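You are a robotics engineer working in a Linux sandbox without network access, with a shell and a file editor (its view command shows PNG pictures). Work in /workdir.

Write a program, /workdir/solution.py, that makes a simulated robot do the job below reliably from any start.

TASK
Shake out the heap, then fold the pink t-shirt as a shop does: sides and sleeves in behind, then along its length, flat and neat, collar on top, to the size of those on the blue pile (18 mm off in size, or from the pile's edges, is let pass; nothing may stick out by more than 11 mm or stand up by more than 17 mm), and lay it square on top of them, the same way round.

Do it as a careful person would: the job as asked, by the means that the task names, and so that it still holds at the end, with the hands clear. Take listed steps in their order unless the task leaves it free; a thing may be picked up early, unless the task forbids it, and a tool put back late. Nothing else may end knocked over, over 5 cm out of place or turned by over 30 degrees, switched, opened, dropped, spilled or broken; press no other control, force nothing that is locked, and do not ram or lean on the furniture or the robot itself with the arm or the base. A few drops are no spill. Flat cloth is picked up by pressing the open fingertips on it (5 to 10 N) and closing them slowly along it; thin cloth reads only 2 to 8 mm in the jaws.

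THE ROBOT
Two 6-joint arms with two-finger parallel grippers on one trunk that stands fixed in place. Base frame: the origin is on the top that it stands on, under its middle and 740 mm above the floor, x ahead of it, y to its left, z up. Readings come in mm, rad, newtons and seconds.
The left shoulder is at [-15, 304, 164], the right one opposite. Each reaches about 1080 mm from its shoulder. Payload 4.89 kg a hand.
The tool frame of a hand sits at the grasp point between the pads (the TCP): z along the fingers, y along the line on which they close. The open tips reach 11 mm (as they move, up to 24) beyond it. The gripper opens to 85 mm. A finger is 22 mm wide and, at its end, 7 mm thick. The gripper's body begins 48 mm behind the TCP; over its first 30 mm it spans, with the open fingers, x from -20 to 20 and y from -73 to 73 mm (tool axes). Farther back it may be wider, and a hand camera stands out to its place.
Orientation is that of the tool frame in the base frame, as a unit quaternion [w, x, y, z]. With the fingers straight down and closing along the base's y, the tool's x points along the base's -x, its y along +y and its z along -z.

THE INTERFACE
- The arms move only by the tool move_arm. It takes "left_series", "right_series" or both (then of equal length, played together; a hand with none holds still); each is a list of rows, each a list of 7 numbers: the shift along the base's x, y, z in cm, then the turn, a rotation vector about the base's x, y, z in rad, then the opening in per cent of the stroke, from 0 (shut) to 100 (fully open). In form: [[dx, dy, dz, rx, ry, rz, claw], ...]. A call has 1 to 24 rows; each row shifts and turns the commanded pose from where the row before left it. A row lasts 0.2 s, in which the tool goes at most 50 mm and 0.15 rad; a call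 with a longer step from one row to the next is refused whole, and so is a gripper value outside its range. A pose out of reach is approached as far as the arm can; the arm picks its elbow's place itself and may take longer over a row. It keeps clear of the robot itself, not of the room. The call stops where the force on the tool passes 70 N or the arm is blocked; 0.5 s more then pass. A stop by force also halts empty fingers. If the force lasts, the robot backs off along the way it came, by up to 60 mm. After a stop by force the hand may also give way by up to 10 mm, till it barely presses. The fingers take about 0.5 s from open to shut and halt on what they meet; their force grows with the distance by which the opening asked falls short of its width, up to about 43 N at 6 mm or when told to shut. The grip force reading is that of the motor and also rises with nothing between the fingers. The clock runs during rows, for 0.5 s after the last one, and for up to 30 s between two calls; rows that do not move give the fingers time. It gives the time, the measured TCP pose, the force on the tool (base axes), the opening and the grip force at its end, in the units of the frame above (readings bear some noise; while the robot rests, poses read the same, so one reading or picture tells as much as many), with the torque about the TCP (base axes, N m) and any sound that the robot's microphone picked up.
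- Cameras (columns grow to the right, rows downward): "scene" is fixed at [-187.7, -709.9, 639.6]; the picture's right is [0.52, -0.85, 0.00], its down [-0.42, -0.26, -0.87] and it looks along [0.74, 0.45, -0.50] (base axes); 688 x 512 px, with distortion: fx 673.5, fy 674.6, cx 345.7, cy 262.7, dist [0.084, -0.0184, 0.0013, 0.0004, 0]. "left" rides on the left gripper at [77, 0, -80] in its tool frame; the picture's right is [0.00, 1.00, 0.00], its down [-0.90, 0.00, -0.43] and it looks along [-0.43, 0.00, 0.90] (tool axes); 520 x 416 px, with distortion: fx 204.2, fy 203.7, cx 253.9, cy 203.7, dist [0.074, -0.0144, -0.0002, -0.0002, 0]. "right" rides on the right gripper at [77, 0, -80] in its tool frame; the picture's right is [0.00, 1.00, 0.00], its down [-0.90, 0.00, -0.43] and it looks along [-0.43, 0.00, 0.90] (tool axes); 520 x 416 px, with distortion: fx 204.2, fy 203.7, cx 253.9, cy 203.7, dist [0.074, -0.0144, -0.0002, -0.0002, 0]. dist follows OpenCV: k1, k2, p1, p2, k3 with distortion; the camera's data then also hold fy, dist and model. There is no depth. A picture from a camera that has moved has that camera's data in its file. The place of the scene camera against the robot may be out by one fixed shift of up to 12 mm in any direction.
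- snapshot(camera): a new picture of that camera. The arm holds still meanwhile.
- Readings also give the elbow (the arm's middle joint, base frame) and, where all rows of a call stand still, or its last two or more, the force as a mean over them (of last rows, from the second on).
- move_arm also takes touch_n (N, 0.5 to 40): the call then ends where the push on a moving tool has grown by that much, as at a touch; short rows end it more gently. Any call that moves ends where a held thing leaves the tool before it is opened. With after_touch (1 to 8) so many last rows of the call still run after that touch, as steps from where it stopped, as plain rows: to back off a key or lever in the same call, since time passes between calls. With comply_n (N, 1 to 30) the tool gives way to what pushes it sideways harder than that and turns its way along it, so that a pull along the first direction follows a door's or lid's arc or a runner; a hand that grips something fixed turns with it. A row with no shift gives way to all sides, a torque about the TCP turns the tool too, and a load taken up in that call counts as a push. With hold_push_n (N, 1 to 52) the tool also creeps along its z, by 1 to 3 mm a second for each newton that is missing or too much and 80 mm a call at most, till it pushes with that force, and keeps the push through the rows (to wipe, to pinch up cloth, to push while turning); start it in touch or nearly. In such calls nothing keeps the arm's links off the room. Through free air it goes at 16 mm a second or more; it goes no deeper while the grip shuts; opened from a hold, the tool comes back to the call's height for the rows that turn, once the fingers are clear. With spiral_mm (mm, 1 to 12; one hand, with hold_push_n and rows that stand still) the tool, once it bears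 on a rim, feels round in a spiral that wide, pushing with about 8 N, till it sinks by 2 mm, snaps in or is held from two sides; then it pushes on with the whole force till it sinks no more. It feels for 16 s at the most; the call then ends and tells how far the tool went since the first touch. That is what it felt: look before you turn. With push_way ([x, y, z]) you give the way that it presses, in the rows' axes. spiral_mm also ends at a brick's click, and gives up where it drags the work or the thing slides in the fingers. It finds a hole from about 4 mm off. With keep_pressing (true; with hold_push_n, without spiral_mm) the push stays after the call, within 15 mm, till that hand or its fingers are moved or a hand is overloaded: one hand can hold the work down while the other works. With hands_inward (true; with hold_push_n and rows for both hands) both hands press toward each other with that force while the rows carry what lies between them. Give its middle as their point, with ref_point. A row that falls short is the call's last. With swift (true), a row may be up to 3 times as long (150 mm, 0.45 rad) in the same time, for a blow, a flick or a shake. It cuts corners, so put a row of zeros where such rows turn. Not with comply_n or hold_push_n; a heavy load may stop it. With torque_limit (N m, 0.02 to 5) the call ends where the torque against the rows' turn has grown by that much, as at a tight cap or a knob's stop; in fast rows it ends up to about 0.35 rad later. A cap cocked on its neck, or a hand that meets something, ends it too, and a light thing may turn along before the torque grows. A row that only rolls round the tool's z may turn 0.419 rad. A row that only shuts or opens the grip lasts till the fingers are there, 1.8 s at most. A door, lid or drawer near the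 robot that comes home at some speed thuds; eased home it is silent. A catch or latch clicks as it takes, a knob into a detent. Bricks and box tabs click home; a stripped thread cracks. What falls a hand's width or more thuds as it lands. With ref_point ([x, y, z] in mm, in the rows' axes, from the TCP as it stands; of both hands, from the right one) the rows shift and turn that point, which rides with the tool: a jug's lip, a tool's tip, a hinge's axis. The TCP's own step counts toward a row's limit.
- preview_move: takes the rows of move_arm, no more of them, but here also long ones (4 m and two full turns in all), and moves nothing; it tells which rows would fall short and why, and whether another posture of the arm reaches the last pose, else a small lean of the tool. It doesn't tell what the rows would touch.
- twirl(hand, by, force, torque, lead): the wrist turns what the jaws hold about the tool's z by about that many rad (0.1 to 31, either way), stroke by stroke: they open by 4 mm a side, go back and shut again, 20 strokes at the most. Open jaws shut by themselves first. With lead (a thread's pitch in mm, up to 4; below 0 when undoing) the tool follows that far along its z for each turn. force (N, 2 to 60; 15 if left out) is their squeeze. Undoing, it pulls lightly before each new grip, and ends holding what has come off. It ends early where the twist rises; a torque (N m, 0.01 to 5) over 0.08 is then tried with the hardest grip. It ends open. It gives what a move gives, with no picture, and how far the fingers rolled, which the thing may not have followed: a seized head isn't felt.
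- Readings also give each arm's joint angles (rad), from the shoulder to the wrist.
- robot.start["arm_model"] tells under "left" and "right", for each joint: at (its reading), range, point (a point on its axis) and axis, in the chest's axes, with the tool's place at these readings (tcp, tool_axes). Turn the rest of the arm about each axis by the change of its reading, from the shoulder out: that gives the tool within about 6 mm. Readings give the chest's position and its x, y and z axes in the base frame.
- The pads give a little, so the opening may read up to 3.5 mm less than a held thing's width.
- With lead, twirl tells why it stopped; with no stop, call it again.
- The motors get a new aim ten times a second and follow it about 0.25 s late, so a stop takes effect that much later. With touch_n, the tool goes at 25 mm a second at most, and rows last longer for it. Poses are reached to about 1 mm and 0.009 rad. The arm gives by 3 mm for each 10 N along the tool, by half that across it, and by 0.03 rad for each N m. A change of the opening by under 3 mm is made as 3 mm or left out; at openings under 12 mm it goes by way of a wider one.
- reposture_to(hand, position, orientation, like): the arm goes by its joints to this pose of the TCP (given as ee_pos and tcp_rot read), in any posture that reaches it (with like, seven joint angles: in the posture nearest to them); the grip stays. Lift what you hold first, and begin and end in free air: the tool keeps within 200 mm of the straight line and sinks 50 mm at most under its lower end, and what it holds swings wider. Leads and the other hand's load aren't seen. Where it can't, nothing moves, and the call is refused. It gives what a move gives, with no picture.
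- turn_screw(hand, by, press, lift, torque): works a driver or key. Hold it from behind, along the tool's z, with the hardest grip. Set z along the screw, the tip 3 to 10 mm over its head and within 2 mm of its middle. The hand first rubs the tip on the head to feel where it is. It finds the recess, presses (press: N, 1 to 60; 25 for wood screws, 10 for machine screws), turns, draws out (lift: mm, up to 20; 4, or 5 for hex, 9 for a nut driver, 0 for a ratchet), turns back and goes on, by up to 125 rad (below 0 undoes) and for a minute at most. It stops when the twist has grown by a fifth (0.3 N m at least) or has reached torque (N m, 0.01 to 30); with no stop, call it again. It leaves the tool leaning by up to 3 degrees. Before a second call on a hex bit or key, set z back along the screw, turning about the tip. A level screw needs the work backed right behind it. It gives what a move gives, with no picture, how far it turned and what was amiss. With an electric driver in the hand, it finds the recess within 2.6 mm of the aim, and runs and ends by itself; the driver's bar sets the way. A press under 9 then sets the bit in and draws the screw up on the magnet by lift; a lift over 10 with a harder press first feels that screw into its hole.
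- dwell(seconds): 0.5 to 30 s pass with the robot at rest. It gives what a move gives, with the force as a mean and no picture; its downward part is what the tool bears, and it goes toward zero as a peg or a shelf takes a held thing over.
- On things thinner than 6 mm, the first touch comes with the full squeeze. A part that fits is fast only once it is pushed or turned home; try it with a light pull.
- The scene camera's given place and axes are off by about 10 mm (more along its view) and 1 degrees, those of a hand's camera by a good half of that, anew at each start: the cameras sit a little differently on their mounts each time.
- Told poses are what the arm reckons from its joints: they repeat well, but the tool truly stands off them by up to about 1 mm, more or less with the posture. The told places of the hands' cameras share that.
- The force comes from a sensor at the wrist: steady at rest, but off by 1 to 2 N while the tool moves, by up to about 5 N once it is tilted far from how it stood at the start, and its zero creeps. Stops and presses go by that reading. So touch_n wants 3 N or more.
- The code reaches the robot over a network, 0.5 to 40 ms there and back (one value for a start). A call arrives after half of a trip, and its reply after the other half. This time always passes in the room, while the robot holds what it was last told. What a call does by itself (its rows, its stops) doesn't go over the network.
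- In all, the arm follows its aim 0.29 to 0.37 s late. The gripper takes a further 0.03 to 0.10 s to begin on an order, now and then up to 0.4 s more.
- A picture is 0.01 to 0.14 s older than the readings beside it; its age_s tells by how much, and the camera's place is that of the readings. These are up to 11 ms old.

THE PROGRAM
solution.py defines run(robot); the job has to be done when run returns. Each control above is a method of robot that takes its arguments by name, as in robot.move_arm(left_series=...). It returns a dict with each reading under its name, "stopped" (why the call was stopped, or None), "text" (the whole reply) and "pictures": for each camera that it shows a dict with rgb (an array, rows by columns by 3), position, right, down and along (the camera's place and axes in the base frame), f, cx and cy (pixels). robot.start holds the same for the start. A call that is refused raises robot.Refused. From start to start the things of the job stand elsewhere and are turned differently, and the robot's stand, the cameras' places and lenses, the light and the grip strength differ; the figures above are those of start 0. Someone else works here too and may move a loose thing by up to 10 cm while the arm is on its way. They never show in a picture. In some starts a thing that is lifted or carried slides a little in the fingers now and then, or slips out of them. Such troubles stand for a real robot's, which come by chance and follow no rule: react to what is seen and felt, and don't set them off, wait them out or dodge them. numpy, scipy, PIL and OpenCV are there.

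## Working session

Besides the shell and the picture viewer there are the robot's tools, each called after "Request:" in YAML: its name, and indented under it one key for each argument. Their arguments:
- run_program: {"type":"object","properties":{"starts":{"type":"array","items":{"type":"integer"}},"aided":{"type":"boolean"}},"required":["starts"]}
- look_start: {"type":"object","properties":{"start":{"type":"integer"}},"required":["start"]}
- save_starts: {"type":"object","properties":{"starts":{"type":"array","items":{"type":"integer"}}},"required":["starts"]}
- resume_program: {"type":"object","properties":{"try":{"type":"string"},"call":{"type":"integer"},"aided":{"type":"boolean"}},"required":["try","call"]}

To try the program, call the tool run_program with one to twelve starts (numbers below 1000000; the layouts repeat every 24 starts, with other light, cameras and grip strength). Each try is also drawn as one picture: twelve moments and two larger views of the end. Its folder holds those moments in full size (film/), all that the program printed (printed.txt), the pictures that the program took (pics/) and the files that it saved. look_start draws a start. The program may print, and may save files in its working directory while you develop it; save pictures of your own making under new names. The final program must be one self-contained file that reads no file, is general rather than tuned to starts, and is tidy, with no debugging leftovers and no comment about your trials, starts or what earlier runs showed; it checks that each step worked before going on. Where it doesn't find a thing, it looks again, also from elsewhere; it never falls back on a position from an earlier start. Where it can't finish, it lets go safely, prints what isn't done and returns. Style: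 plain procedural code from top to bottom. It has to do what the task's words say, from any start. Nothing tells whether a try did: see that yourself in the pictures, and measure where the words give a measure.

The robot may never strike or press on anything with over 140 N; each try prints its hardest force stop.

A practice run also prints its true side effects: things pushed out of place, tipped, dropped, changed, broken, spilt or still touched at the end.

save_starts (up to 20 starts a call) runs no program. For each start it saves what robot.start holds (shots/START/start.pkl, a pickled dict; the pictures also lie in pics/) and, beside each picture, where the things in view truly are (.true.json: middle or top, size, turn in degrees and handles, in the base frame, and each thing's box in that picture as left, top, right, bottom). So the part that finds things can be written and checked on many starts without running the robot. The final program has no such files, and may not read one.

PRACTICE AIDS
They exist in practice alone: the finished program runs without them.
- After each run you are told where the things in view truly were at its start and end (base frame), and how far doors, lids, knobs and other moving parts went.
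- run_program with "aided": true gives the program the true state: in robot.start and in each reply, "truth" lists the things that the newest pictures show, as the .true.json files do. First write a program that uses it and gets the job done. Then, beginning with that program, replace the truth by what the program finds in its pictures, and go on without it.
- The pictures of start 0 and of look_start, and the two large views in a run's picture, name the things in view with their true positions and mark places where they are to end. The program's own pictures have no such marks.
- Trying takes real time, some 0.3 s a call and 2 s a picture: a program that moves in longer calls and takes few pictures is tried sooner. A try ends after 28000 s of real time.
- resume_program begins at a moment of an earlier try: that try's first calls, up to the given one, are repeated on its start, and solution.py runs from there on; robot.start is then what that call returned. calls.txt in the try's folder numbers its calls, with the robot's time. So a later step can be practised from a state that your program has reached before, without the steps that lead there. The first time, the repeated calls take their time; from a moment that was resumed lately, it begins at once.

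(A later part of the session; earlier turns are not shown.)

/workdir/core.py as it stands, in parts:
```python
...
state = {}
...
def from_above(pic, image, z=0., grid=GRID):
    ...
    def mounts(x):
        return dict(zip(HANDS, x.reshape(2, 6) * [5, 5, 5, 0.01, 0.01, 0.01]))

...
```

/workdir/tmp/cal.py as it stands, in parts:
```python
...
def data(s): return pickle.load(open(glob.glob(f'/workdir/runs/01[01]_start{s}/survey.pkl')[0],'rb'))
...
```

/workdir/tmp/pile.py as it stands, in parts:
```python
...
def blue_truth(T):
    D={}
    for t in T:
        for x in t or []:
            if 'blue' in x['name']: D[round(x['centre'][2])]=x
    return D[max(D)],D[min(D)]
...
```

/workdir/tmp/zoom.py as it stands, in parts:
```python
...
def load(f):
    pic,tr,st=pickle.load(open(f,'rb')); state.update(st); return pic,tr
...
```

```bash
cd /workdir; cat dbg.py; cat steps.py; cat solution.py; cat tmp/mont.py tmp/zoom.py
```

```text
import core, os, re, time, pickle, cv2, numpy as np
from core import *
np.set_printoptions(precision=1,suppress=True,linewidth=220)
D={'t0':time.time(),'n':0,'truth':None}
def start_no():
    m=re.search(r'start(\d+)',os.getcwd()); return int(m.group(1)) if m else 0
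def log(*a):
    with open('log.txt','a') as f: print(*a,file=f)
def note(o):
    s=f"[{time.time()-D['t0']:.0f}s t={o['time']}]"
    for h in HANDS: s+=f" {h[0].upper()}{np.round(o[h+'_ee_pos']).astype(int)} F{np.array(o[h+'_contact_force'])} w{o[h+'_width']} g{o[h+'_finger_force']}"
    ex=[l for l in o['text'].split('\n') if not l.startswith(('time','left_','right_','chest','left joints allow','right joints allow','stops so far'))]
    log(s,ex or '')
    if ex: print(o['time'],[e[:150] for e in ex])
core.note=note
def look(hand):
    o=state['robot'].snapshot(camera=hand); D['truth']=o.get('truth')
    pic=o['pictures'][hand]; pic['hand']=hand
    D['n']+=1
    pickle.dump((pic,D['truth'],{k:v for k,v in state.items() if k not in('robot',)}),open(f"p{D['n']:02d}.pkl",'wb'))
    t=truth()
    if t: log('TRUTH',D['n'],{k:np.round(v,2).tolist() for k,v in t.items() if k not in('box','name','corners')})
    return pic
core.look=look
def truth():
    for x in D['truth'] or []:
        if x['name'].startswith('pink'): return x
def show(name,pic,marks=(),lines=(),z=4.):
    im=from_above(pic,pic['rgb'][:,:,::-1].copy(),z)
    px=lambda q:(int((q[1]-ORIGIN[1])/CELL),int((q[0]-ORIGIN[0])/CELL))
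    for q in marks: cv2.drawMarker(im,px(q),(0,255,255),0,9)
    for l in lines: cv2.polylines(im,[np.array([px(q) for q in l])],True,(0,255,0),1)
    t=truth()
    if t:
        for k,q in zip('ABCDn',t['own_corners']+[t['neck']]): cv2.putText(im,k,(px(q)[0]-4,px(q)[1]+4),0,0.4,(255,255,255),1)
    cv2.putText(im,f"s{start_no()} {name}",(4,im.shape[0]-60),0,0.6,(0,255,255),1)
    cv2.imwrite(f"o{D['n']:02d}_{name}.png",im[30:-45,50:-50])
core.show=show
import sys
sys.path.insert(0,'/workdir')
from dbg import *

def clear_of_base(hand, xy, rot, need=295.):
    out=np.asarray(xy[:2])-BASE[hand]; r=np.linalg.norm(out)
    return lean(rot,-out/r*np.arcsin(np.clip((need-r)/260,0,0.75)))

def far_end(mask, origin, inset=16.):
    P=GRID[mask]; end=P[np.argmax(np.linalg.norm(P-origin,axis=1))]
    way=unit(end-P[np.linalg.norm(P-end,axis=1)<45].mean(0))
    return end-inset*way

def draw_line(hand, closing, length):
    s=SIDE[hand]; o=OTHER[hand]; p=closing[-1][0] if closing[-1][0] is not None else place(hand); top=min(650,length+90); x=min(480,state['wall']-140)
    move(80,**{hand:closing+[to([p[0],p[1],120]),to([x-20,s*20,top],inward(hand,-0.8))],
            o:[to(gap=60)]+[to()]*(len(closing)-1)+[to([*place(o)[:2],max(130,place(o)[2])]),to([x-20,-s*400,330],inward(o),85)]})
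    move(100,**{hand:[to([x-20,s*20,top-90]),to([x-20,s*20,top]),to([x-20,s*20,top-90]),to([x-20,s*20,top]),to(rows=2)]})
    move(75,**{hand:[to([x,-s*20,top-70]),to([x,s*(length*0.45-20),top*0.42],inward(hand,-0.4)),to([x,s*(length-60),50],inward(hand))],
            o:[to(),to(),to([x,-s*150,380])]})
    pic=look(o); q=far_end(shirt_mask([pic],8.),place(hand)[:2]); show('line',pic,[q])
    return q

def pair(x,yc,span,z,rots=(None,None),rows=1,yaw=0.):
    d=np.array([-np.sin(yaw),np.cos(yaw)])*span/2
    return {h:to([*([x,yc]+SIDE[h]*d),z],r,rows=rows) for h,r in zip(HANDS,rots)}
def seq(*ws): return {h:[w[h] for w in ws] for h in HANDS}
def then(a,b):
    n=max(map(len,a.values()))
    return {h:a.get(h,[to()]*n)+b[h] for h in HANDS}

def overview(name,z=4.):
    E=state['wall']
    move(110,left=[to(place('left')*[1,1,0]+[0,0,150]),to([400,400,350],down(),85)],right=[to(place('right')*[1,1,0]+[0,0,150]),to([E-230,-20,470],down(0,0.2),85),to()])
    pic=look('right'); show(name,pic,z=z); return pic

def unfold(tilt):
    E=state['wall']
    pic=look('right'); c=GRID[shirt_mask([pic],50.)].mean(0)
    r=clear_of_base('right',c,inward('right'))
    move(100,right=[to([*c,200],r,85),to([*c,45])],left=to([420,350,330],inward('left')))
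    q=draw_line('right',[to(gap=g) for g in (68,51,34,17,0,0,0,0)],340)
    move(90,right=[to(gap=60,rows=2),to(place('right')+[0,0,100])],left=[to(),to([420,400,330])])
    q=draw_line('right',pinch({'right':(q,inward('right'))},55)['right'],560)
    w=pinch({'left':(q,inward('left'))},55)
    span=np.linalg.norm(place('right')[:2]-q); x0=max(215,E-370); yc=-45 if E<600 else -80
    move(80,**then(w,seq(pair(400,yc,span,250),pair(x0+60,yc,span,440),pair(x0+60,yc,span,360),pair(x0+60,yc,span,440),pair(x0,yc,span,440,rows=3))))
    rots=[lean(inward(h),[0.3,0]) for h in HANDS]
    move(60,**seq(pair(x0,yc,span,340),pair((x0+E-55)/2,yc,span,170),pair(E-55,yc,span,40,rots)))
    move(90,right=[to(gap=40,rows=2),to(place('right')+[-30,0,80]),to([E-230,-100,440],down(0,0.2),85),to()])
    pic=look('right'); mask=shirt_mask([pic]); O=outline(mask); B=place('left')[:2]
    d=np.linalg.norm(O-B,axis=1); cand=O[(np.abs(d-395)<5)]; e=cand[np.argmin(cand[:,0])]
    P=GRID[mask]; way=unit(P[np.linalg.norm(P-e,axis=1)<40].mean(0)-e); q=e+14*way
    show('diag',pic,[q])
    a=np.arctan2(*(B-q)[::-1])
    w=pinch({'right':(q,down(a))},45)
    span=405.; rots=(inward('left',tilt),inward('right'))
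    lift={'right':to([q[0]+30,q[1],200]),'left':to([B[0]-20,B[1],200])}
    move(80,**then(w,seq(lift,pair(E-200,-10,span,500,rots))))
    move(right=to(place('right')-[0,80,0],rows=16),touch=3.)
    span=place('left')[1]-place('right')[1]-4; print('span',round(span))
    move(90,**seq(pair(E-200,0,span,500),pair(E-200,0,span,410),pair(E-200,0,span,500),pair(E-200,0,span,410),pair(E-200,0,span,500),pair(E-75,0,span,470,rows=4),pair(E-75,0,span,450,rows=2)))
    xe=max(E-430,170)
    ends=tuple(clear_of_base(h,[xe,SIDE[h]*span/2],inward(h),330) for h in HANDS)
    move(50,**seq(pair(E-120,0,span,385),pair(xe,0,span,80,ends)))
    move(90,**{h:[to(gap=50,rows=3),to(place(h)+[90,0,70])] for h in HANDS})
    return overview('side')

def ridge(hand,u):
    """closing across u"""
    u=u*np.sign(u[1])*-SIDE[hand]
    return down(np.arctan2(u[1],u[0]))

def fold_line_hang(pic,T=106.):
    E=state['wall']
    o,ax,q=fit_far_half(shirt_mask([pic])); print('fit',round(q,2))
    P=o+np.array([[16,T],[432,T]])@ax; P=P[np.argsort(-P[:,1])]
    show('pick',pic,P,[o+HALF_SHIRT@ax])
    w=pinch({h:(p,ridge(h,ax[0])) for h,p in zip(HANDS,P)},40)
    span=416.; rots=[inward(h) for h in HANDS]
    lift={h:to([p[0]-30,p[1],150]) for h,p in zip(HANDS,P)}
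    move(70,**then(w,seq(lift,pair(E-200,0,span,450,rots),pair(E-200,0,span,390),pair(E-200,0,span,450))))
    return span

def method_b(span):
    E=state['wall']; X1=E-80; X2=X1-212; tipx=X2+160
    move(45,**seq(pair(tipx+30,0,span,420,rows=3),pair(tipx+30,0,span,390,rows=2),pair(tipx-30,0,span,355),pair(X2-25,0,span,200),pair(X2+20,0,span,200,rows=2),pair(X1-40,0,span,65),pair(X1,0,span,32,rows=2)))
    move(60,**{h:[to(gap=30,rows=3),to(place(h)+[-5,0,70])] for h in HANDS})

def method_c(span):
    E=state['wall']; yaw=-0.2; yc=-50
    rots=[Rot.from_rotvec([0,0,yaw])*inward(h) for h in HANDS]
    v=np.array([np.cos(yaw),np.sin(yaw)]); c=np.array([E-25+26,yc])-372*v
    at=lambda d,z,**k: pair(*(c+d*v),span,z,yaw=yaw,**k)
    ends=[clear_of_base(h,at(0,0)[h][0],r,290) for h,r in zip(HANDS,rots)]
    far=[lean(r,[0.45,0]) for r in rots]
    move(45,**seq(at(300,430,rots=far,rows=3),at(300,400,rows=2),at(270,340),at(150,170,rots=rots),at(40,65,rots=ends),at(0,35,rows=2)))
    move(60,**{h:[to(gap=30,rows=3),to(place(h)+[15,0,70])] for h in HANDS})

def far_flap(pic,T=106.):
    E=state['wall']
    o,ax,q=fit_far_half(shirt_mask([pic])); print('fit',round(q,2))
    ST=np.array([[16,158],[335,232]]); P=o+ST@ax; order=np.argsort(-P[:,1]); P=P[order]; ST=ST[order]
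    show('pick',pic,P,[o+HALF_SHIRT@ax])
    rots={h:lean(ridge(h,ax[0]),[np.clip((p[0]-E+75)/100,0,0.2),0]) for h,p in zip(HANDS,P)}
    w=pinch({h:(p,rots[h]) for h,p in zip(HANDS,P)},36)
    ways={}
    for h,(s,t) in zip(HANDS,ST):
        r=t-T; ways[h]=w[h]
        for k,a in enumerate(np.linspace(0,np.pi,9)[1:]):
            ways[h].append(to([*(o+np.array([s,T+r*np.cos(a)+4*a/np.pi])@ax),26+0.75*r*np.sin(a)+10*a/np.pi],lean(ridge(h,ax[0]),ax[1]*(0.2+0.55*a/np.pi))))
    move(45,**ways)
    move(60,**{h:[to(gap=30,rows=3),to(place(h)+[*(-ax[1]*35),45])] for h in HANDS})
import sys
sys.path.insert(0,'/workdir')
from steps import *
def run(robot):
    begin(robot); survey(); n=start_no(); k=[0,3,9,14,1,2,6,16,18,5,7,8].index(n)
    tilt=[0.6,0.,0.6,-0.5,0.,0.6][k%6]; print('tilt',tilt,'B' if k<6 else 'C')
    pic=unfold(tilt)
    span=fold_line_hang(pic)
    if k<6: method_b(span); overview('strip')
    else:
        method_c(span); far_flap(overview('flap1')); overview('strip')
import sys, cv2, numpy as np
out=sys.argv[1]; cols=int(sys.argv[2]); fs=sys.argv[3:]
ims=[cv2.imread(f) for f in fs]
H=max(i.shape[0] for i in ims); W=max(i.shape[1] for i in ims)
rows=(len(ims)+cols-1)//cols
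S=np.zeros((rows*H,cols*W,3),np.uint8)
for k,(i,f) in enumerate(zip(ims,fs)):
    i=i.copy(); cv2.putText(i,f.split('/')[-1][:-4],(4,16),0,0.55,(0,255,255),1,cv2.LINE_AA)
    r,c=divmod(k,cols); S[r*H:r*H+i.shape[0],c*W:c*W+i.shape[1]]=i
if S.shape[1]>2100:
    s=2100/S.shape[1]; S=cv2.resize(S,None,fx=s,fy=s,interpolation=cv2.INTER_AREA)
cv2.imwrite(out,S)
import sys; sys.path.insert(0,'/workdir')
import core,pickle,cv2,numpy as np
from core import *
def load(f):
    pic,tr,st=pickle.load(open(f,'rb')); state.update(st); return pic,tr
def zoom(f,x0=100,x1=660,y0=-330,y1=350,s=0.8,z=4,grid=True):
    pic,tr=load(f)
    G=np.stack(np.meshgrid(np.arange(x0,x1,s),np.arange(y0,y1,s),indexing='ij'),-1)
    im=from_above(pic,pic['rgb'][:,:,::-1].copy(),z,G)
    if grid:
        for x in range(int(np.ceil(x0/50))*50,x1,50):
            for y in range(int(np.ceil(y0/50))*50,y1,50): cv2.drawMarker(im,(int((y-y0)/s),int((x-x0)/s)),(255,255,255),0,3)
            cv2.putText(im,str(x),(0,int((x-x0)/s)+4),0,0.4,(0,255,255),1)
        for y in range(int(np.ceil(y0/100))*100,y1,100): cv2.putText(im,str(y),(int((y-y0)/s)-12,10),0,0.4,(0,255,255),1)
    cv2.putText(im,f.split('runs/')[-1],(40,im.shape[0]-8),0,0.5,(0,255,255),1)
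    return im
def sheet(ims,cols,out='/workdir/tmp/m.png'):
    ims=list(ims)
    while len(ims)%cols: ims.append(ims[0]*0)
    cv2.imwrite(out,np.vstack([np.hstack(ims[i:i+cols]) for i in range(0,len(ims),cols)]))
if __name__=='__main__':
    sheet([zoom(f) for f in sys.argv[1:]],2)
```

View /workdir/start0/pics/000_scene.png

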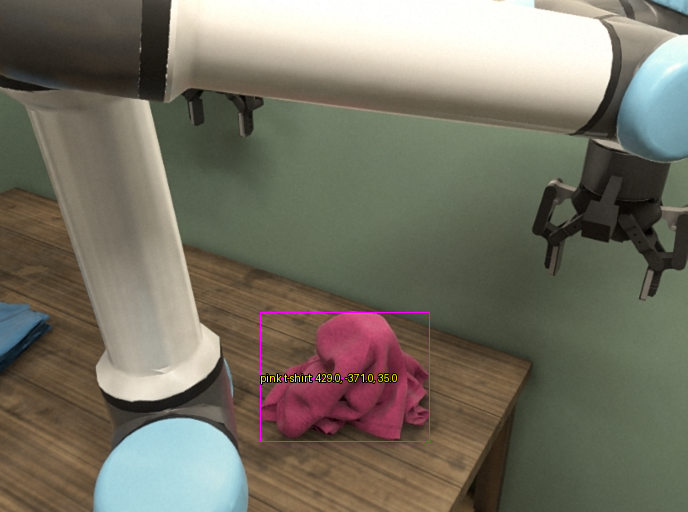

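```bash
cd /workdir; ls runs | tail -30; ls runs/013_start0; cat runs/012_start0/solution.py; cat runs/013_start0/log.txt | cut -c1-260 | head -90; cat tmp/pile.py
```

```text
011_start14
011_start15
011_start16
011_start17
011_start18
011_start19
011_start20
011_start21
011_start22
011_start23
012_start0
012_start14
012_start16
012_start18
012_start22
012_start3
012_start6
012_start9
013_start0
013_start1
013_start14
013_start16
013_start18
013_start2
013_start3
013_start5
013_start6
013_start7
013_start8
013_start9
calls.txt
film
film.png
log.txt
o10_line.png
o11_line.png
o12_diag.png
o13_pick.png
o13_side.png
o14_strip.png
p01.pkl
p02.pkl
p03.pkl
p04.pkl
p05.pkl
p06.pkl
p07.pkl
p08.pkl
p09.pkl
p10.pkl
p11.pkl
p12.pkl
p13.pkl
p14.pkl
pics
printed.txt
solution.py
import sys
sys.path.insert(0,'/workdir')
from dbg import *

def clear_of_base(hand, xy, rot, need=295.):
    out=np.asarray(xy[:2])-BASE[hand]; r=np.linalg.norm(out)
    return lean(rot,-out/r*np.arcsin(np.clip((need-r)/260,0,0.75)))

def far_end(mask, origin, inset=16.):
    P=GRID[mask]; end=P[np.argmax(np.linalg.norm(P-origin,axis=1))]
    way=unit(end-P[np.linalg.norm(P-end,axis=1)<45].mean(0))
    return end-inset*way

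def draw_line(hand, closing, length):
    s=SIDE[hand]; o=OTHER[hand]; p=closing[-1][0] if closing[-1][0] is not None else place(hand); top=min(650,length+90); x=min(480,state['wall']-140)
    move(80,**{hand:closing+[to([p[0],p[1],120]),to([x-20,s*20,top],inward(hand,-0.8))],
            o:[to(gap=60)]+[to()]*(len(closing)-1)+[to([*place(o)[:2],max(130,place(o)[2])]),to([x-20,-s*400,330],inward(o),85)]})
    move(100,**{hand:[to([x-20,s*20,top-90]),to([x-20,s*20,top]),to([x-20,s*20,top-90]),to([x-20,s*20,top]),to(rows=2)]})
    move(75,**{hand:[to([x,-s*20,top-70]),to([x,s*(length*0.45-20),top*0.42],inward(hand,-0.4)),to([x,s*(length-60),50],inward(hand))],
            o:[to(),to(),to([x,-s*150,380])]})
    pic=look(o); q=far_end(shirt_mask([pic],8.),place(hand)[:2]); show('line',pic,[q])
    return q

def pair(x,yc,span,z,rots=(None,None),rows=1):
    return {h:to([x,yc+SIDE[h]*span/2,z],r,rows=rows) for h,r in zip(HANDS,rots)}
def seq(*ws): return {h:[w[h] for w in ws] for h in HANDS}

def overview(name):
    E=state['wall']
    move(110,left=[to(place('left')*[1,1,0]+[0,0,150]),to([400,400,350],down(),85)],right=[to(place('right')*[1,1,0]+[0,0,150]),to([E-210,-40,500],down(0,0.2),85),to()])
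    pic=look('right'); show(name,pic); return pic

def run(robot):
    begin(robot); pics=survey(); E=state['wall']; print('wall',E)
    pic=look('right'); c=GRID[shirt_mask([pic],50.)].mean(0); show('heap',pic,[c],z=50.)
    r=clear_of_base('right',c,inward('right'))
    move(100,right=[to([*c,200],r,85),to([*c,45])],left=to([420,350,330],inward('left')))
    q=draw_line('right',[to(gap=g) for g in (68,51,34,17,0,0,0,0)],340)
    q=draw_line('left',pinch({'left':(q,inward('left'))},55)['left'],560)
    w=pinch({'right':(q,inward('right'))},55)['right']
    span=np.linalg.norm(place('left')[:2]-q); x0=max(215,E-380); print('span',span)
    up=seq(pair(400,0,span,250),pair(x0+60,0,span,440),pair(x0+60,0,span,360),pair(x0+60,0,span,440),pair(x0,0,span,440,rows=3))
    move(80,left=[to()]*len(w)+up['left'],right=w+up['right'])
    move(60,**seq(pair(x0,0,span,340),pair((x0+E-85)/2,0,span,170),pair(E-85,0,span,40)))
    move(90,left=[to(gap=50,rows=2),to(place('left')+[-20,0,80]),to([E-210,100,440],down(0,0.2),85),to()])
    pic=look('left'); mask=shirt_mask([pic]); O=outline(mask); B=place('right')[:2]
    d=np.linalg.norm(O-B,axis=1); cand=O[(np.abs(d-400)<5)]; e=cand[np.argmin(cand[:,0])]
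    P=GRID[mask]; way=unit(P[np.linalg.norm(P-e,axis=1)<40].mean(0)-e); q=e+14*way
    show('diag',pic,[q])
    a=np.arctan2(*(q-B)[::-1])-QUARTER
    w=pinch({'left':(q,down(a-QUARTER))},45)['left']
    span=412.; rots=(inward('left'),inward('right'))
    lift={'left':to([q[0]+30,q[1],200]),'right':to([B[0]-20,B[1],200])}
    up=seq(lift,pair(E-200,0,span,530,rots),pair(E-200,0,span,450),pair(E-200,0,span,530),pair(E-110,0,span,500,rows=3))
    move(80,left=w+up['left'],right=[to()]*len(w)+up['right'])
    xe=max(E-450,170)
    ends=tuple(clear_of_base(h,[xe,SIDE[h]*span/2],inward(h),330) for h in HANDS)
    move(55,**seq(pair(E-90,0,span,390),pair(E-150,0,span,300),pair(xe,0,span,75,ends)))
    move(**{h:to(gap=50,rows=2) for h in HANDS})
    move(90,**{h:to(place(h)+[90,0,70]) for h in HANDS})
    overview('side')
[2s t=2.9] L[400 330 420] F[ 0.9 -0.6  0. ] w85.3 g0.1 R[ 400 -179  540] F[-0.2 -1.7 -0.6] w85.3 g0.1 
TRUTH 1 {'centre': [429.0, -371.0, 35.0], 'top_z': 128.0, 'own_corners': [[349.0, -359.0, 2.0], [426.0, -348.0, 1.0], [435.0, -471.0, 1.0], [376.0, -292.0, 3.0]], 'lies_open': 0.17, 'neck': [516.0, -432.0, 2.0]}
TRUTH 2 {'centre': [429.0, -371.0, 35.0], 'top_z': 128.0, 'own_corners': [[349.0, -359.0, 2.0], [426.0, -348.0, 1.0], [435.0, -471.0, 1.0], [376.0, -292.0, 3.0]], 'lies_open': 0.17, 'neck': [516.0, -432.0, 2.0]}
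[6s t=4.8] L[400 180 540] F[-0.2  0.2  0.6] w85.3 g0.1 R[ 400 -330  420] F[0. 0. 0.] w85.3 g0.2 
TRUTH 3 {'centre': [429.0, -371.0, 35.0], 'top_z': 128.0, 'own_corners': [[349.0, -359.0, 2.0], [426.0, -348.0, 1.0], [435.0, -471.0, 1.0], [376.0, -292.0, 3.0]], 'lies_open': 0.17, 'neck': [516.0, -432.0, 2.0]}
TRUTH 4 {'centre': [429.0, -371.0, 35.0], 'top_z': 128.0, 'own_corners': [[349.0, -359.0, 2.0], [426.0, -348.0, 1.0], [435.0, -471.0, 1.0], [376.0, -292.0, 3.0]], 'lies_open': 0.17, 'neck': [516.0, -432.0, 2.0]}
[10s t=7.2] L[290 170 260] F[0.3 0.1 0.9] w85.3 g0.1 R[ 400 -220  260] F[ 0.2 -0.6 -0.4] w85.3 g0.1 
TRUTH 5 {'centre': [429.0, -371.0, 35.0], 'top_z': 128.0, 'own_corners': [[349.0, -359.0, 2.0], [426.0, -348.0, 1.0], [435.0, -471.0, 1.0], [376.0, -292.0, 3.0]], 'lies_open': 0.17, 'neck': [516.0, -432.0, 2.0]}
TRUTH 6 {'centre': [429.0, -371.0, 35.0], 'top_z': 128.0, 'own_corners': [[349.0, -359.0, 2.0], [426.0, -348.0, 1.0], [435.0, -471.0, 1.0], [376.0, -292.0, 3.0]], 'lies_open': 0.17, 'neck': [516.0, -432.0, 2.0]}
[13s t=8.7] L[400 150 240] F[-0.2  0.2  0.3] w85.3 g0.0 R[ 380 -330  329] F[-0.7 -1.2 -0.8] w85.3 g0.1 
TRUTH 7 {'centre': [429.0, -371.0, 35.0], 'top_z': 128.0, 'own_corners': [[349.0, -359.0, 2.0], [426.0, -348.0, 1.0], [435.0, -471.0, 1.0], [376.0, -292.0, 3.0]], 'lies_open': 0.17, 'neck': [516.0, -432.0, 2.0]}
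TRUTH 8 {'centre': [429.0, -371.0, 35.0], 'top_z': 128.0, 'own_corners': [[349.0, -359.0, 2.0], [426.0, -348.0, 1.0], [435.0, -471.0, 1.0], [376.0, -292.0, 3.0]], 'lies_open': 0.17, 'neck': [516.0, -432.0, 2.0]}
TRUTH 9 {'centre': [429.0, -371.0, 35.0], 'top_z': 128.0, 'own_corners': [[349.0, -359.0, 2.0], [426.0, -348.0, 1.0], [435.0, -471.0, 1.0], [376.0, -292.0, 3.0]], 'lies_open': 0.17, 'neck': [516.0, -432.0, 2.0]}
[28s t=12.5] L[420 350 331] F[-0.1 -0.2 -0.3] w85.3 g0.1 R[ 421 -366   45] F[-0.3 -0.2  1.5] w85.3 g1.0 
[250s t=17.8] L[460 400 330] F[-0.3 -0.3  0.1] w85.3 g0.1 R[460 -20 430] F[ 0.8 -0.8 -0.9] w16.8 g37.4 
[340s t=19.6] L[460 400 330] F[ 0.2 -0.2 -0.1] w85.3 g0.2 R[460 -20 430] F[ 0.4 -0.9 -0.7] w16.8 g37.7 
[472s t=22.4] L[480 149 380] F[0.  0.1 0. ] w85.3 g0.2 R[ 480 -279   52] F[0.1 2.  5.7] w16.8 g37.7 
TRUTH 10 {'centre': [477.0, -266.0, 22.0], 'top_z': 79.0, 'own_corners': [[442.0, -196.0, 3.0], [484.0, -265.0, 7.0], [452.0, -364.0, 1.0], [441.0, -79.0, 8.0]], 'lies_open': 0.21, 'neck': [538.0, -227.0, 7.0]}
[574s t=26.4] L[421 400 331] F[-0.2 -0.3 -0.2] w85.3 g0.1 R[ 480 -280  149] F[-0.5 -0.2 -0.4] w60.3 g0.1 
[577s t=28.0] L[422 399 331] F[ 0.2 -0.3  0.2] w85.3 g0.1 R[437 -92  43] F[-0.4  0.  -0.2] w55.1 g0.1 
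[586s t=29.1] L[422 399 331] F[ 0.   0.2 -0.1] w85.3 g0.1 R[438 -92  22] F[-0.6 -0.2  4.7] w55.7 g0.7 
[746s t=39.2] L[460 399 330] F[ 0.1  0.1 -0.2] w85.3 g0.0 R[460 -20 649] F[ 0.6 -1.1 -0.8] w3.5 g13.2 
[773s t=41.1] L[460 399 330] F[-0.2 -0.6  0.1] w85.3 g0.2 R[460 -20 650] F[ 0.4 -0.5 -0.3] w3.5 g13.3 
[842s t=45.2] L[480 150 380] F[-0.1  0.   0.1] w85.3 g0.1 R[ 481 -501   49] F[-0.4  0.2  0.2] w3.5 g13.8 
TRUTH 11 {'centre': [489.0, -269.0, 15.0], 'top_z': 52.0, 'own_corners': [[483.0, -183.0, 26.0], [426.0, -93.0, 2.0], [580.0, -57.0, 13.0], [482.0, -495.0, 44.0]], 'lies_open': 0.36, 'neck': [454.0, -286.0, 27.0]}
[875s t=47.2] L[567 -67  43] F[0.2 0.  0.6] w55.1 g0.1 R[ 481 -501   49] F[ 0.   0.1 -0.2] w3.5 g13.3 
[886s t=48.3] L[567 -67  22] F[-0.1  0.8  5. ] w55.7 g1.0 R[ 481 -501   50] F[-0.1  0.  -0.4] w3.5 g13.4 
[1033s t=59.2] L[272 141 439] F[-0.1 -0.1 -0.6] w4.9 g7.2 R[ 272 -300  439] F[-0.5  0.2  0. ] w3.5 g13.3 
[1080s t=61.9] L[587 141  40] F[-0.1  0.2 -0.3] w4.9 g7.2 R[ 587 -300   40] F[0.  0.3 0.2] w3.5 g12.8 
[1115s t=65.2] L[587 141  40] F[-0.1 -0.3 -0.6] w4.9 g7.2 R[ 413 -100  439] F[-0.5 -0.5 -1.2] w85.3 g0.1 
TRUTH 12 {'centre': [476.0, -104.0, 7.0], 'top_z': 42.0, 'own_corners': [[275.0, -265.0, 2.0], [301.0, 59.0, 2.0], [592.0, 152.0, 30.0], [583.0, -367.0, 22.0]], 'lies_open': 0.71, 'neck': [496.0, -103.0, 6.0]}
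[1139s t=67.1] L[587 141  40] F[-0.2 -0.1 -0.8] w4.9 g7.9 R[264 -58  44] F[0.2 0.3 0.4] w45.2 g0.1 
[1153s t=68.2] L[587 141  40] F[-0.1 -0.2 -0.8] w4.9 g7.3 R[265 -58  24] F[-0.3  0.7  6.6] w45.5 g0.6 
[1324s t=78.2] L[442 193 500] F[ 2.  -1.4 -0.9] w4.9 g7.7 R[ 442 -212  499] F[ 0.   1.1 -0.8] w3.5 g9.7 
[1360s t=81.1] L[442 191 500] F[ 2.1 -3.2 -0.5] w4.9 g7.3 R[ 442 -259  499] F[-0.1  2.9  0. ] w3.5 g9.7 ["stopped in row 12 (right hand): the force on the tool changed by as much as was asked; the commanded pose now lies on the row's line, as far along as the 
[1391s t=84.0] L[566 223 450] F[ 1.5 -2.4 -0.7] w4.9 g7.0 R[ 567 -223  451] F[-0.3  2.6  0. ] w3.5 g9.8 
[1430s t=86.8] L[212 224  80] F[ 1.3 -2.9  0. ] w4.9 g7.1 R[ 211 -224   80] F[ 0.2  1.8 -0.4] w3.5 g10.5 
[1446s t=88.9] L[302 224 150] F[0.8 0.3 0.1] w50.5 g0.0 R[ 302 -224  150] F[ 0.1 -1.3 -0.7] w49.9 g0.0 
[1448s t=91.2] L[400 401 350] F[ 0.3 -0.3 -0.1] w85.3 g0.1 R[412 -21 470] F[-0.3 -0.7 -0.8] w84.7 g0.0 
TRUTH 13 {'centre': [330.0, -8.0, 13.0], 'top_z': 69.0, 'own_corners': [[324.0, -304.0, 2.0], [220.0, -128.0, 2.0], [192.0, 234.0, 56.0], [573.0, -61.0, 1.0]], 'lies_open': 0.78, 'neck': [431.0, 160.0, 2.0]}
[1452s t=94.1] L[515  80  46] F[0.4 0.5 0. ] w40.0 g0.0 R[ 275 -261   46] F[-0.1 -0.2 -0.4] w39.7 g0.1 
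[1458s t=95.2] L[515  80  25] F[-1.5  1.   7.1] w40.3 g1.2 R[ 276 -261   25] F[-0.5 -0.6  2.9] w39.7 g0.4 
[1540s t=105.4] L[442 209 450] F[ 0.1  0.1 -0.8] w3.2 g30.9 R[ 442 -208  450] F[-0.3 -0.2 -0.7] w3.2 g42.7 
[1582s t=110.3] L[562 209  32] F[-1.1  0.5  0.6] w3.2 g30.5 R[ 562 -208   32] F[-1.   0.   1.5] w3.5 g42.5 
[1594s t=112.2] L[557 209 102] F[ 0.  -0.1  0. ] w30.4 g0.1 R[ 557 -209  102] F[-0.1  0.3 -0.5] w30.4 g0.1 
[1597s t=114.2] L[400 401 351] F[ 0.2 -0.1  0.3] w85.3 g0.0 R[411 -21 471] F[-0.1 -0.7 -0.2] w85.3 g0.1 
TRUTH 14 {'centre': [470.0, 31.0, 8.0], 'top_z': 29.0, 'own_corners': [[523.0, -227.0, 2.0], [453.0, -205.0, 2.0], [557.0, 144.0, 1.0], [435.0, 169.0, 6.0]], 'lies_open': 0.48, 'neck': [462.0, 241.0, 2.0]}
import sys; sys.path.insert(0,'/workdir/tmp')
from cal import *
M=pickle.load(open('/workdir/tmp/mounts.pkl','rb'))
def blue_truth(T):
    D={}
    for t in T:
        for x in t or []:
            if 'blue' in x['name']: D[round(x['centre'][2])]=x
    return D[max(D)],D[min(D)]
if __name__=='__main__':
    rows=[]
    for s in (0,6,11,16):
        P,T=data(s); MOUNT.update(M[s]); top,low=blue_truth(T)
        a=np.radians(top['yaw']+90); u=np.array([np.cos(a),np.sin(a)]); v=np.array([-u[1],u[0]])
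        g=np.stack(np.meshgrid(np.arange(-170,170,.75),np.arange(-160,160,.75),indexing='ij'),-1)
        G=np.array(top['centre'][:2])+g[...,:1]*u+g[...,1:]*v
        ims=[]
        for k in (0,3,5):
            im=from_above(P[k],P[k]['rgb'][:,:,::-1].copy(),35,G)
            cv2.rectangle(im,(int((160-107.5)/.75),int((170-122)/.75)),(int((160+107.5)/.75),int((170+122)/.75)),(0,255,255),1)
            ims.append(im)
        rows.append(np.vstack(ims))
    cv2.imwrite('/workdir/tmp/m.png',np.hstack(rows))
```

```bash
cd /workdir; python tmp/mont.py tmp/m.png 3 runs/013_start0/o10_line.png runs/013_start0/o11_line.png runs/013_start0/o12_diag.png runs/013_start0/o13_pick.png runs/013_start0/o14_strip.png runs/012_start0/o*side.png; cat runs/013_start0/calls.txt | cut -c1-150 | tail -20; cat runs/013_start0/printed.txt; ls runs/012_start0; cat tmp/cal.py | head -30; cat tmp/kin.py
```

```text
29 59.2 s move_arm
30 61.9 s move_arm
31 65.2 s move_arm
32 65.2 s snapshot
33 67.1 s move_arm
34 68.2 s move_arm
35 78.2 s move_arm
36 81.1 s move_arm
37 84.0 s move_arm
38 86.8 s move_arm
39 88.9 s move_arm
40 91.2 s move_arm
41 91.2 s snapshot
42 94.1 s move_arm
43 95.2 s move_arm
44 105.4 s move_arm
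45 110.3 s move_arm
46 112.2 s move_arm
47 114.2 s move_arm
48 114.3 s snapshot
calibration (1194, np.float64(0.263876069474577))
tilt 0.6 B
81.1 ["stopped in row 12 (right hand): the force on the tool changed by as much as was asked; the commanded pose now lies on the row's line, as far along as "]
span 446
fit 0.94
calls.txt
film
film.png
log.txt
o09_heap.png
o10_line.png
o11_line.png
o12_diag.png
o13_side.png
p01.pkl
p02.pkl
p03.pkl
p04.pkl
p05.pkl
p06.pkl
p07.pkl
p08.pkl
p09.pkl
p10.pkl
p11.pkl
p12.pkl
p13.pkl
pics
printed.txt
solution.py
import numpy as np, cv2, pickle, glob, time, sys
from scipy.spatial.transform import Rotation as Rot
from scipy.optimize import least_squares
np.set_printoptions(precision=1,suppress=True,linewidth=200)
CELL=2.; ORIGIN=np.array([-140.,-660.])
GRID=np.stack(np.meshgrid(np.arange(ORIGIN[0],760,CELL),np.arange(ORIGIN[1],680,CELL),indexing='ij'),-1)
MOUNT={'left':np.zeros(6),'right':np.zeros(6)}
def camera(pic,mount=None):
    mount=MOUNT[pic['hand']] if mount is None else mount
    axes=np.array([pic['right'],pic['down'],pic['along']])
    return pic['position']+mount[:3]@axes, Rot.from_rotvec(mount[3:]).as_matrix()@axes
def project(pic,points):
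    place,axes=camera(pic); q=(points-place)@axes.T
    x,y=q[...,0]/np.maximum(q[...,2],1e-3),q[...,1]/np.maximum(q[...,2],1e-3)
    k1,k2,p1,p2,k3=pic['dist']; r2=np.minimum(x*x+y*y,3.5); s=1+k1*r2+k2*r2**2+k3*r2**3
    return np.stack([pic['f']*(x*s+2*p1*x*y+p2*(r2+2*x*x))+pic['cx'], pic['fy']*(y*s+p1*(r2+2*y*y)+2*p2*x*y)+pic['cy']],-1)
def from_above(pic,image,z=0.,grid=GRID):
    uv=project(pic,np.dstack([grid,np.full(grid.shape[:2],z)])).astype(np.float32)
    return cv2.remap(image,uv[...,0],uv[...,1],cv2.INTER_LINEAR)
def colours(pic):
    f=cv2.GaussianBlur(pic['rgb'].astype(np.float32),(0,0),0.7)
    r,g,b=cv2.split(f); total=r+g+b+30
    return (r+b-2*g)/total,(b-r)/total,(r-g)/total
def finger_free(pic):
    rows,cols=pic['rgb'].shape[:2]; m=np.zeros((rows,cols),np.float32); m[2:int(pic['cy'])+25,2:-2]=1; return m
def calibrate(pics):
    views=[]
    for pic in pics:
        pink,blue,warm=colours(pic)
        seen=from_above(pic,finger_free(pic)*(pink<0.1)*(blue<0.05))>0.99
import numpy as np, pickle
from scipy.spatial.transform import Rotation as Rot
M=pickle.load(open('/workdir/shots/0/start.pkl','rb'))['arm_model']
CH=np.array([0,0,164.])
IDX=[0,1,3,4,5,6]
def fk(h,q,full=False):
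    m=M[h]; R=np.eye(3); t=np.zeros(3); pts=[]; axs=[]
    for i,a in zip(IDX,q):
        p=R@np.array(m['point'][i])+t; ax=R@np.array(m['axis'][i]); ax/=np.linalg.norm(ax)
        pts.append(p+CH); axs.append(ax)
        Q=Rot.from_rotvec(ax*(a-m['at'][i])).as_matrix()
        R=Q@R; t=Q@(t-p)+p
    P=R@np.array(m['tcp'])+t+CH; T=R@np.array(m['tool_axes']).T
    return (P,T,np.array(pts),np.array(axs)) if full else (P,T)
def home(h): return np.array(M[h]['at'])[IDX]
def lim(h): return np.array(M[h]['range'])[IDX]
def ik(h,P,T,q0,it=60):
    q=q0.copy(); L=lim(h)
    for _ in range(it):
        p,t,pts,axs=fk(h,q,True)
        e=np.r_[(P-p)/300,Rot.from_matrix(T@t.T).as_rotvec()]
        if np.linalg.norm(e)<1e-4: break
        J=np.vstack([np.cross(axs,p-pts).T/300,axs.T])
        dq=J.T@np.linalg.solve(J@J.T+1e-3*np.eye(6),e)
        dq*=min(1,0.3/np.abs(dq).max()); q=np.clip(q+dq,L[:,0],L[:,1])
    p,t=fk(h,q)
    return q,np.linalg.norm(P-p),Rot.from_matrix(T@t.T).magnitude()
def track(h,P,R,q0=None,n=12):
    q=home(h) if q0 is None else q0
    p0,t0=fk(h,q); r0=Rot.from_matrix(t0); w=(R*r0.inv()).as_rotvec()
    for s in np.linspace(0,1,n+1)[1:]:
        q,e,a=ik(h,p0+(np.array(P)-p0)*s,(Rot.from_rotvec(w*s)*r0).as_matrix(),q)
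    return q,e,a
DOWN=Rot.from_matrix(np.diag([-1.,1,-1]))
if __name__=='__main__':
    np.set_printoptions(precision=2,suppress=True)
    for x in (200,300,400,500,580):
        row=[]
        for y in (-500,-400,-300,-200,-100,0,100,200,300,400):
            q=None; zm=None
            for z in range(0,900,20):
                q2,e,a=track('right',[x,y,z],DOWN,q,n=12 if q is None else 1)
                if e>1: 
                    if zm is not None: break
                    continue
                q=q2; zm=z
            row.append(zm)
        print(x,row)
```

View /workdir/tmp/m.png

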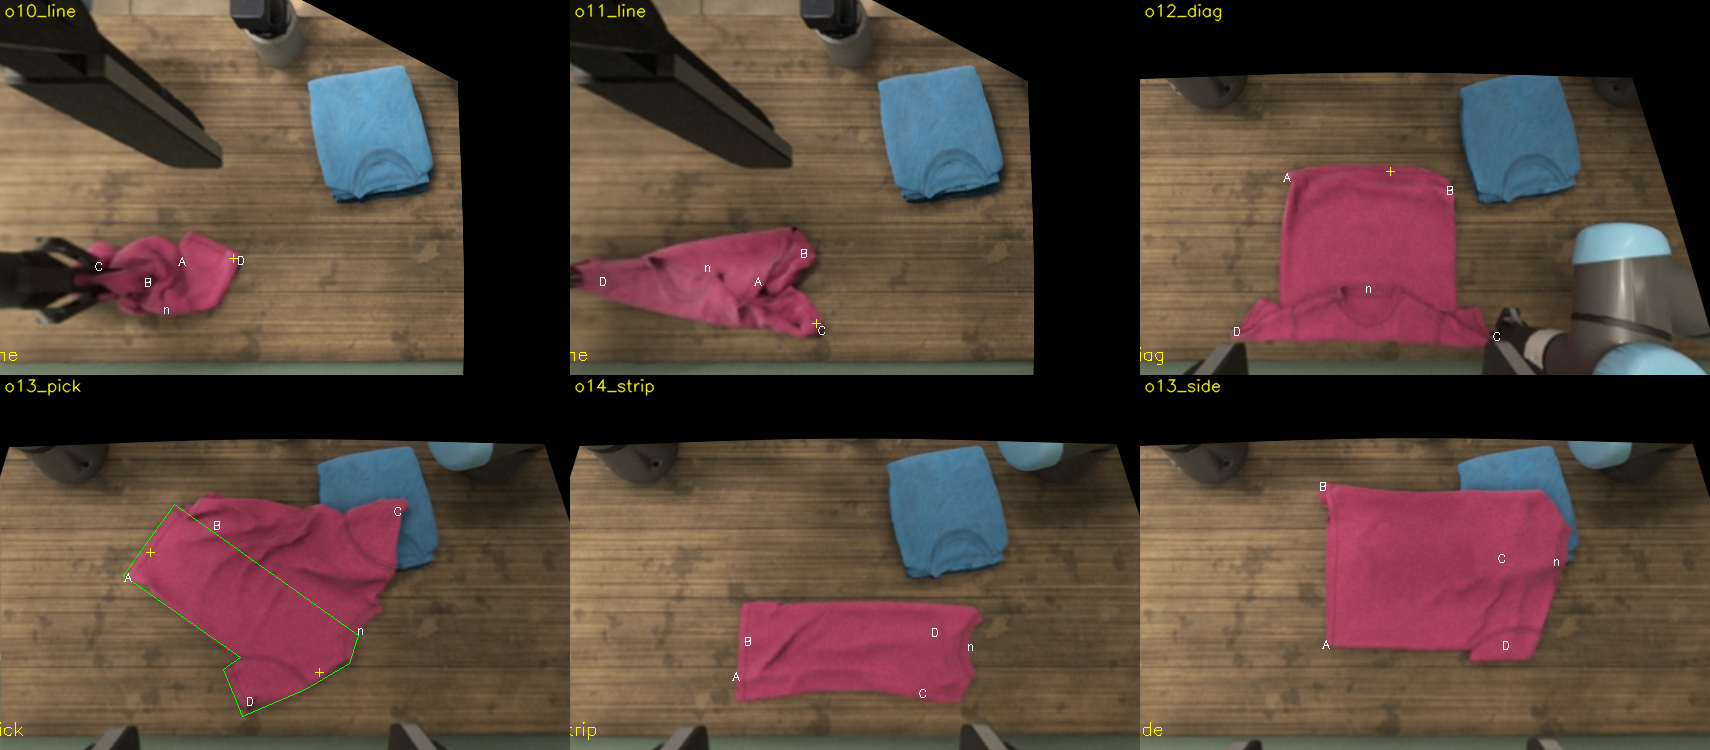

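```bash
cd /workdir; sed -n 30,200p tmp/cal.py | grep -n "def data" -A12; cat > tmp/pile2.py <<'EOF'
import sys; sys.path.insert(0,'/workdir/tmp'); sys.path.insert(0,'/workdir')
import cal,pickle,cv2,numpy as np
from pile import blue_truth
import core
from core import *
M=pickle.load(open('/workdir/tmp/mounts.pkl','rb'))
if __name__=='__main__':
    ims=[]
    for s in (0,3,6,9,11,14,16,21):
        P,T=cal.data(s); state['mount']=M[s]; top,low=blue_truth(T)
        print(s,top,low['centre'],low['yaw'])
        a=np.radians(top['yaw']+90); u=np.array([np.cos(a),np.sin(a)]); v=np.array([-u[1],u[0]])
        g=np.stack(np.meshgrid(np.arange(-160,160,.7),np.arange(-150,150,.7),indexing='ij'),-1)
        G=np.array(top['centre'][:2])+g[...,:1]*u+g[...,1:]*v
        im=from_above(P[4],P[4]['rgb'][:,:,::-1].copy(),36,G)
        cv2.rectangle(im,(int((150-107.5)/.7),int((160-122)/.7)),(int((150+107.5)/.7),int((160+122)/.7)),(0,255,255),1)
        ims.append(im)
    cv2.imwrite('/workdir/tmp/m.png',np.vstack([np.hstack(ims[:4]),np.hstack(ims[4:])]))
EOF
python tmp/pile2.py; which gcc cc g++ clang
```

```text
43:def data(s): return pickle.load(open(glob.glob(f'/workdir/runs/01[01]_start{s}/survey.pkl')[0],'rb'))
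44-if __name__=='__main__':
45-    out={}
46-    for s in range(24):
47-        P,T=data(s); MOUNT.update(left=np.zeros(6),right=np.zeros(6)); t=time.time()
48-        r=calibrate(P); r2=calibrate(P); out[s]=dict(MOUNT)
49-        print(s,np.array(r),np.array(r2),'%.1fs'%(time.time()-t),*[np.r_[m[:3],np.degrees(m[3:])] for m in MOUNT.values()])
50-    pickle.dump(out,open('/workdir/tmp/mounts.pkl','wb'))
0 {'name': 'folded blue t-shirt', 'centre': [201.0, 184.0, 31.0], 'size': [215.0, 244.0, 21.0], 'yaw': -77.0, 'tilt': 0, 'foot_top_z': [21.0, 41.0]} [211.0, 197.0, 10.0] -80.0
3 {'name': 'folded blue t-shirt', 'centre': [122.0, 183.0, 31.0], 'size': [215.0, 244.0, 21.0], 'yaw': -92.0, 'tilt': 0, 'foot_top_z': [21.0, 41.0]} [131.0, 185.0, 10.0] -94.0
6 {'name': 'folded blue t-shirt', 'centre': [219.0, 204.0, 31.0], 'size': [215.0, 244.0, 21.0], 'yaw': -61.0, 'tilt': 0, 'foot_top_z': [21.0, 41.0]} [225.0, 212.0, 10.0] -63.0
9 {'name': 'folded blue t-shirt', 'centre': [98.0, 199.0, 31.0], 'size': [215.0, 244.0, 21.0], 'yaw': -77.0, 'tilt': 0, 'foot_top_z': [21.0, 41.0]} [108.0, 211.0, 10.0] -80.0
11 {'name': 'folded blue t-shirt', 'centre': [185.0, 197.0, 31.0], 'size': [215.0, 244.0, 21.0], 'yaw': -110.0, 'tilt': 0, 'foot_top_z': [21.0, 41.0]} [195.0, 199.0, 10.0] -113.0
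14 {'name': 'folded blue t-shirt', 'centre': [212.0, 79.0, 31.0], 'size': [215.0, 244.0, 21.0], 'yaw': -80.0, 'tilt': 0, 'foot_top_z': [21.0, 41.0]} [223.0, 92.0, 10.0] -82.0
16 {'name': 'folded blue t-shirt', 'centre': [73.0, 204.0, 31.0], 'size': [215.0, 244.0, 21.0], 'yaw': -81.0, 'tilt': 0, 'foot_top_z': [21.0, 41.0]} [85.0, 216.0, 10.0] -83.0
21 {'name': 'folded blue t-shirt', 'centre': [150.0, 191.0, 31.0], 'size': [215.0, 244.0, 21.0], 'yaw': -96.0, 'tilt': 0, 'foot_top_z': [21.0, 41.0]} [160.0, 188.0, 10.0] -99.0which: no gcc in (/usr/local/sbin:/usr/local/bin:/usr/sbin:/usr/bin:/sbin:/bin)
which: no cc in (/usr/local/sbin:/usr/local/bin:/usr/sbin:/usr/bin:/sbin:/bin)
which: no g++ in (/usr/local/sbin:/usr/local/bin:/usr/sbin:/usr/bin:/sbin:/bin)
which: no clang in (/usr/local/sbin:/usr/local/bin:/usr/sbin:/usr/bin:/sbin:/bin)
```

View /workdir/tmp/m.png

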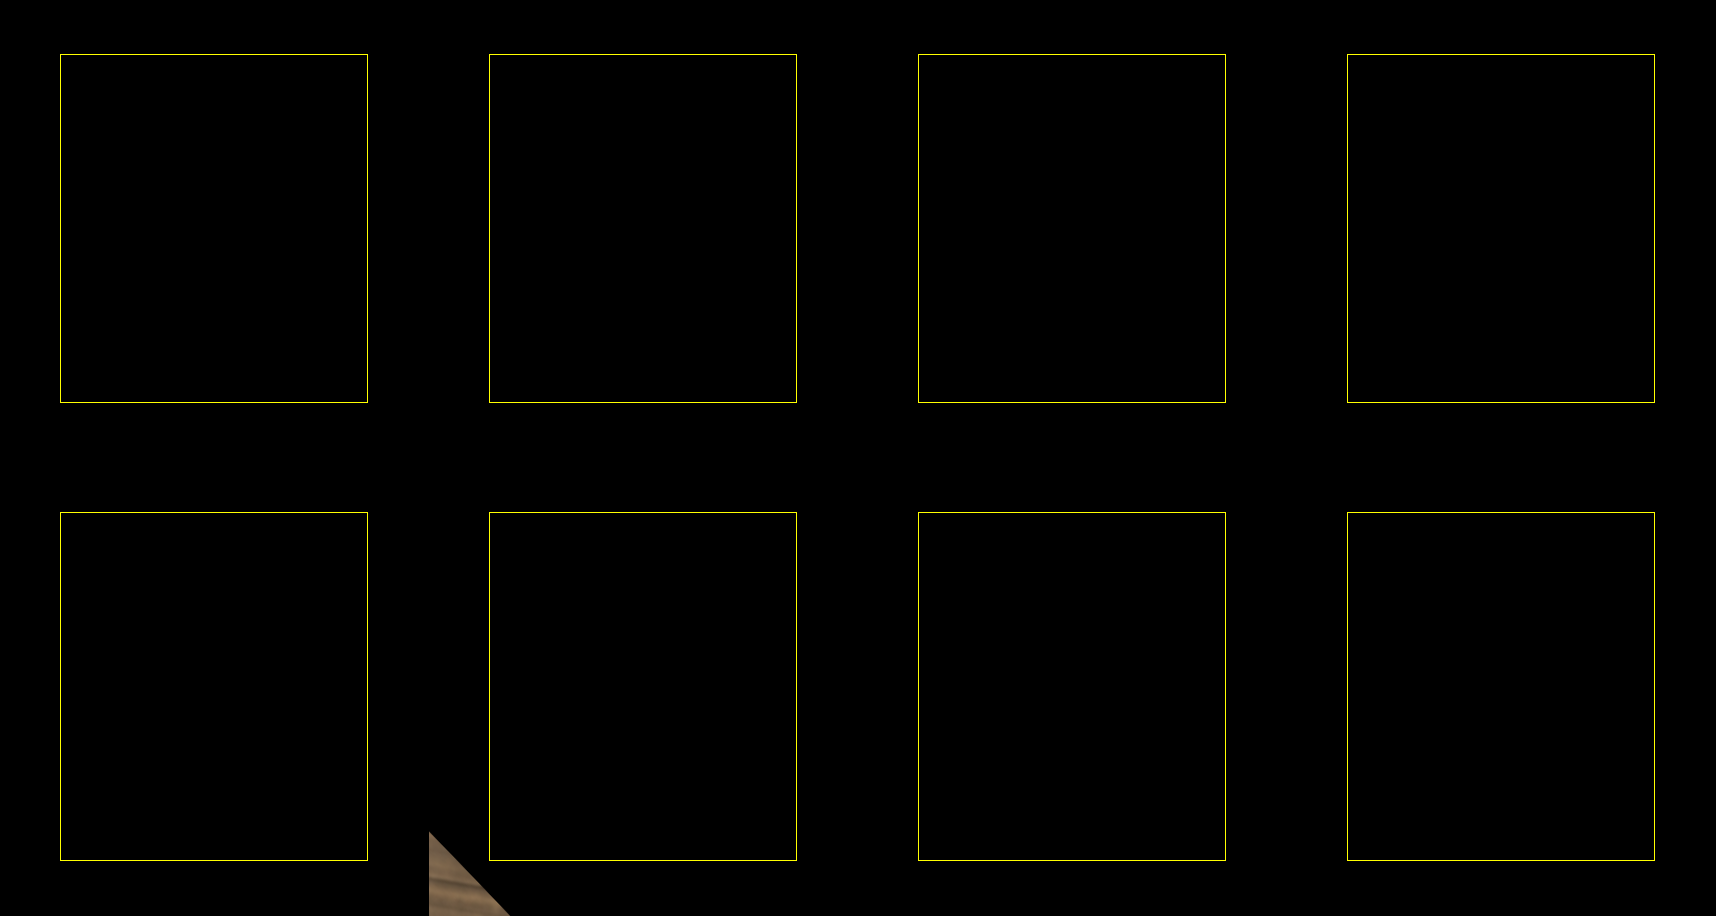

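```bash
cd /workdir; cat > tmp/pile2.py <<'EOF'
import sys; sys.path.insert(0,'/workdir/tmp'); sys.path.insert(0,'/workdir')
import cal,pickle,cv2,numpy as np
from pile import blue_truth
import core
from core import *
from zoom import load
M=pickle.load(open('/workdir/tmp/mounts.pkl','rb'))
if __name__=='__main__':
    ims=[]
    P,T=cal.data(0); print([(p['hand'],np.round(p['position']),np.round(p['along'],2)) for p in P])
    for s in (0,3,6,9,18,14,16,5):
        P,T=cal.data(s); top,low=blue_truth(T)
        pic,_=load(f'runs/013_start{s}/p05.pkl'); load(f'runs/013_start{s}/p09.pkl')
        a=np.radians(top['yaw']+90); u=np.array([np.cos(a),np.sin(a)]); v=np.array([-u[1],u[0]])
        g=np.stack(np.meshgrid(np.arange(-160,160,.7),np.arange(-150,150,.7),indexing='ij'),-1)
        G=np.array(top['centre'][:2])+g[...,:1]*u+g[...,1:]*v
        im=from_above(pic,pic['rgb'][:,:,::-1].copy(),36,G)
        cv2.rectangle(im,(int((150-107.5)/.7),int((160-122)/.7)),(int((150+107.5)/.7),int((160+122)/.7)),(0,255,255),1)
        ims.append(im)
    cv2.imwrite('/workdir/tmp/m.png',np.vstack([np.hstack(ims[:4]),np.hstack(ims[4:])]))
EOF
python tmp/pile2.py
```

```text
[('right', array([ 344., -179.,  636.]), array([ 0.2, -0. , -1. ])), ('left', array([430., 390., 513.]), array([-0. , -0.2, -1. ])), ('right', array([ 430., -389.,  513.]), array([ 0. ,  0.2, -1. ])), ('left', array([346., 180., 637.]), array([ 0.2,  0. , -1. ])), ('right', array([ 393., -181.,  327.]), array([ 0.3, -0.2, -0.9])), ('left', array([250., 170., 363.]), array([ 0.1, -0. , -1. ])), ('right', array([ 345., -330.,  435.]), array([ 0., -0., -1.])), ('left', array([394., 112., 327.]), array([ 0.3,  0.2, -0.9]))]
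```

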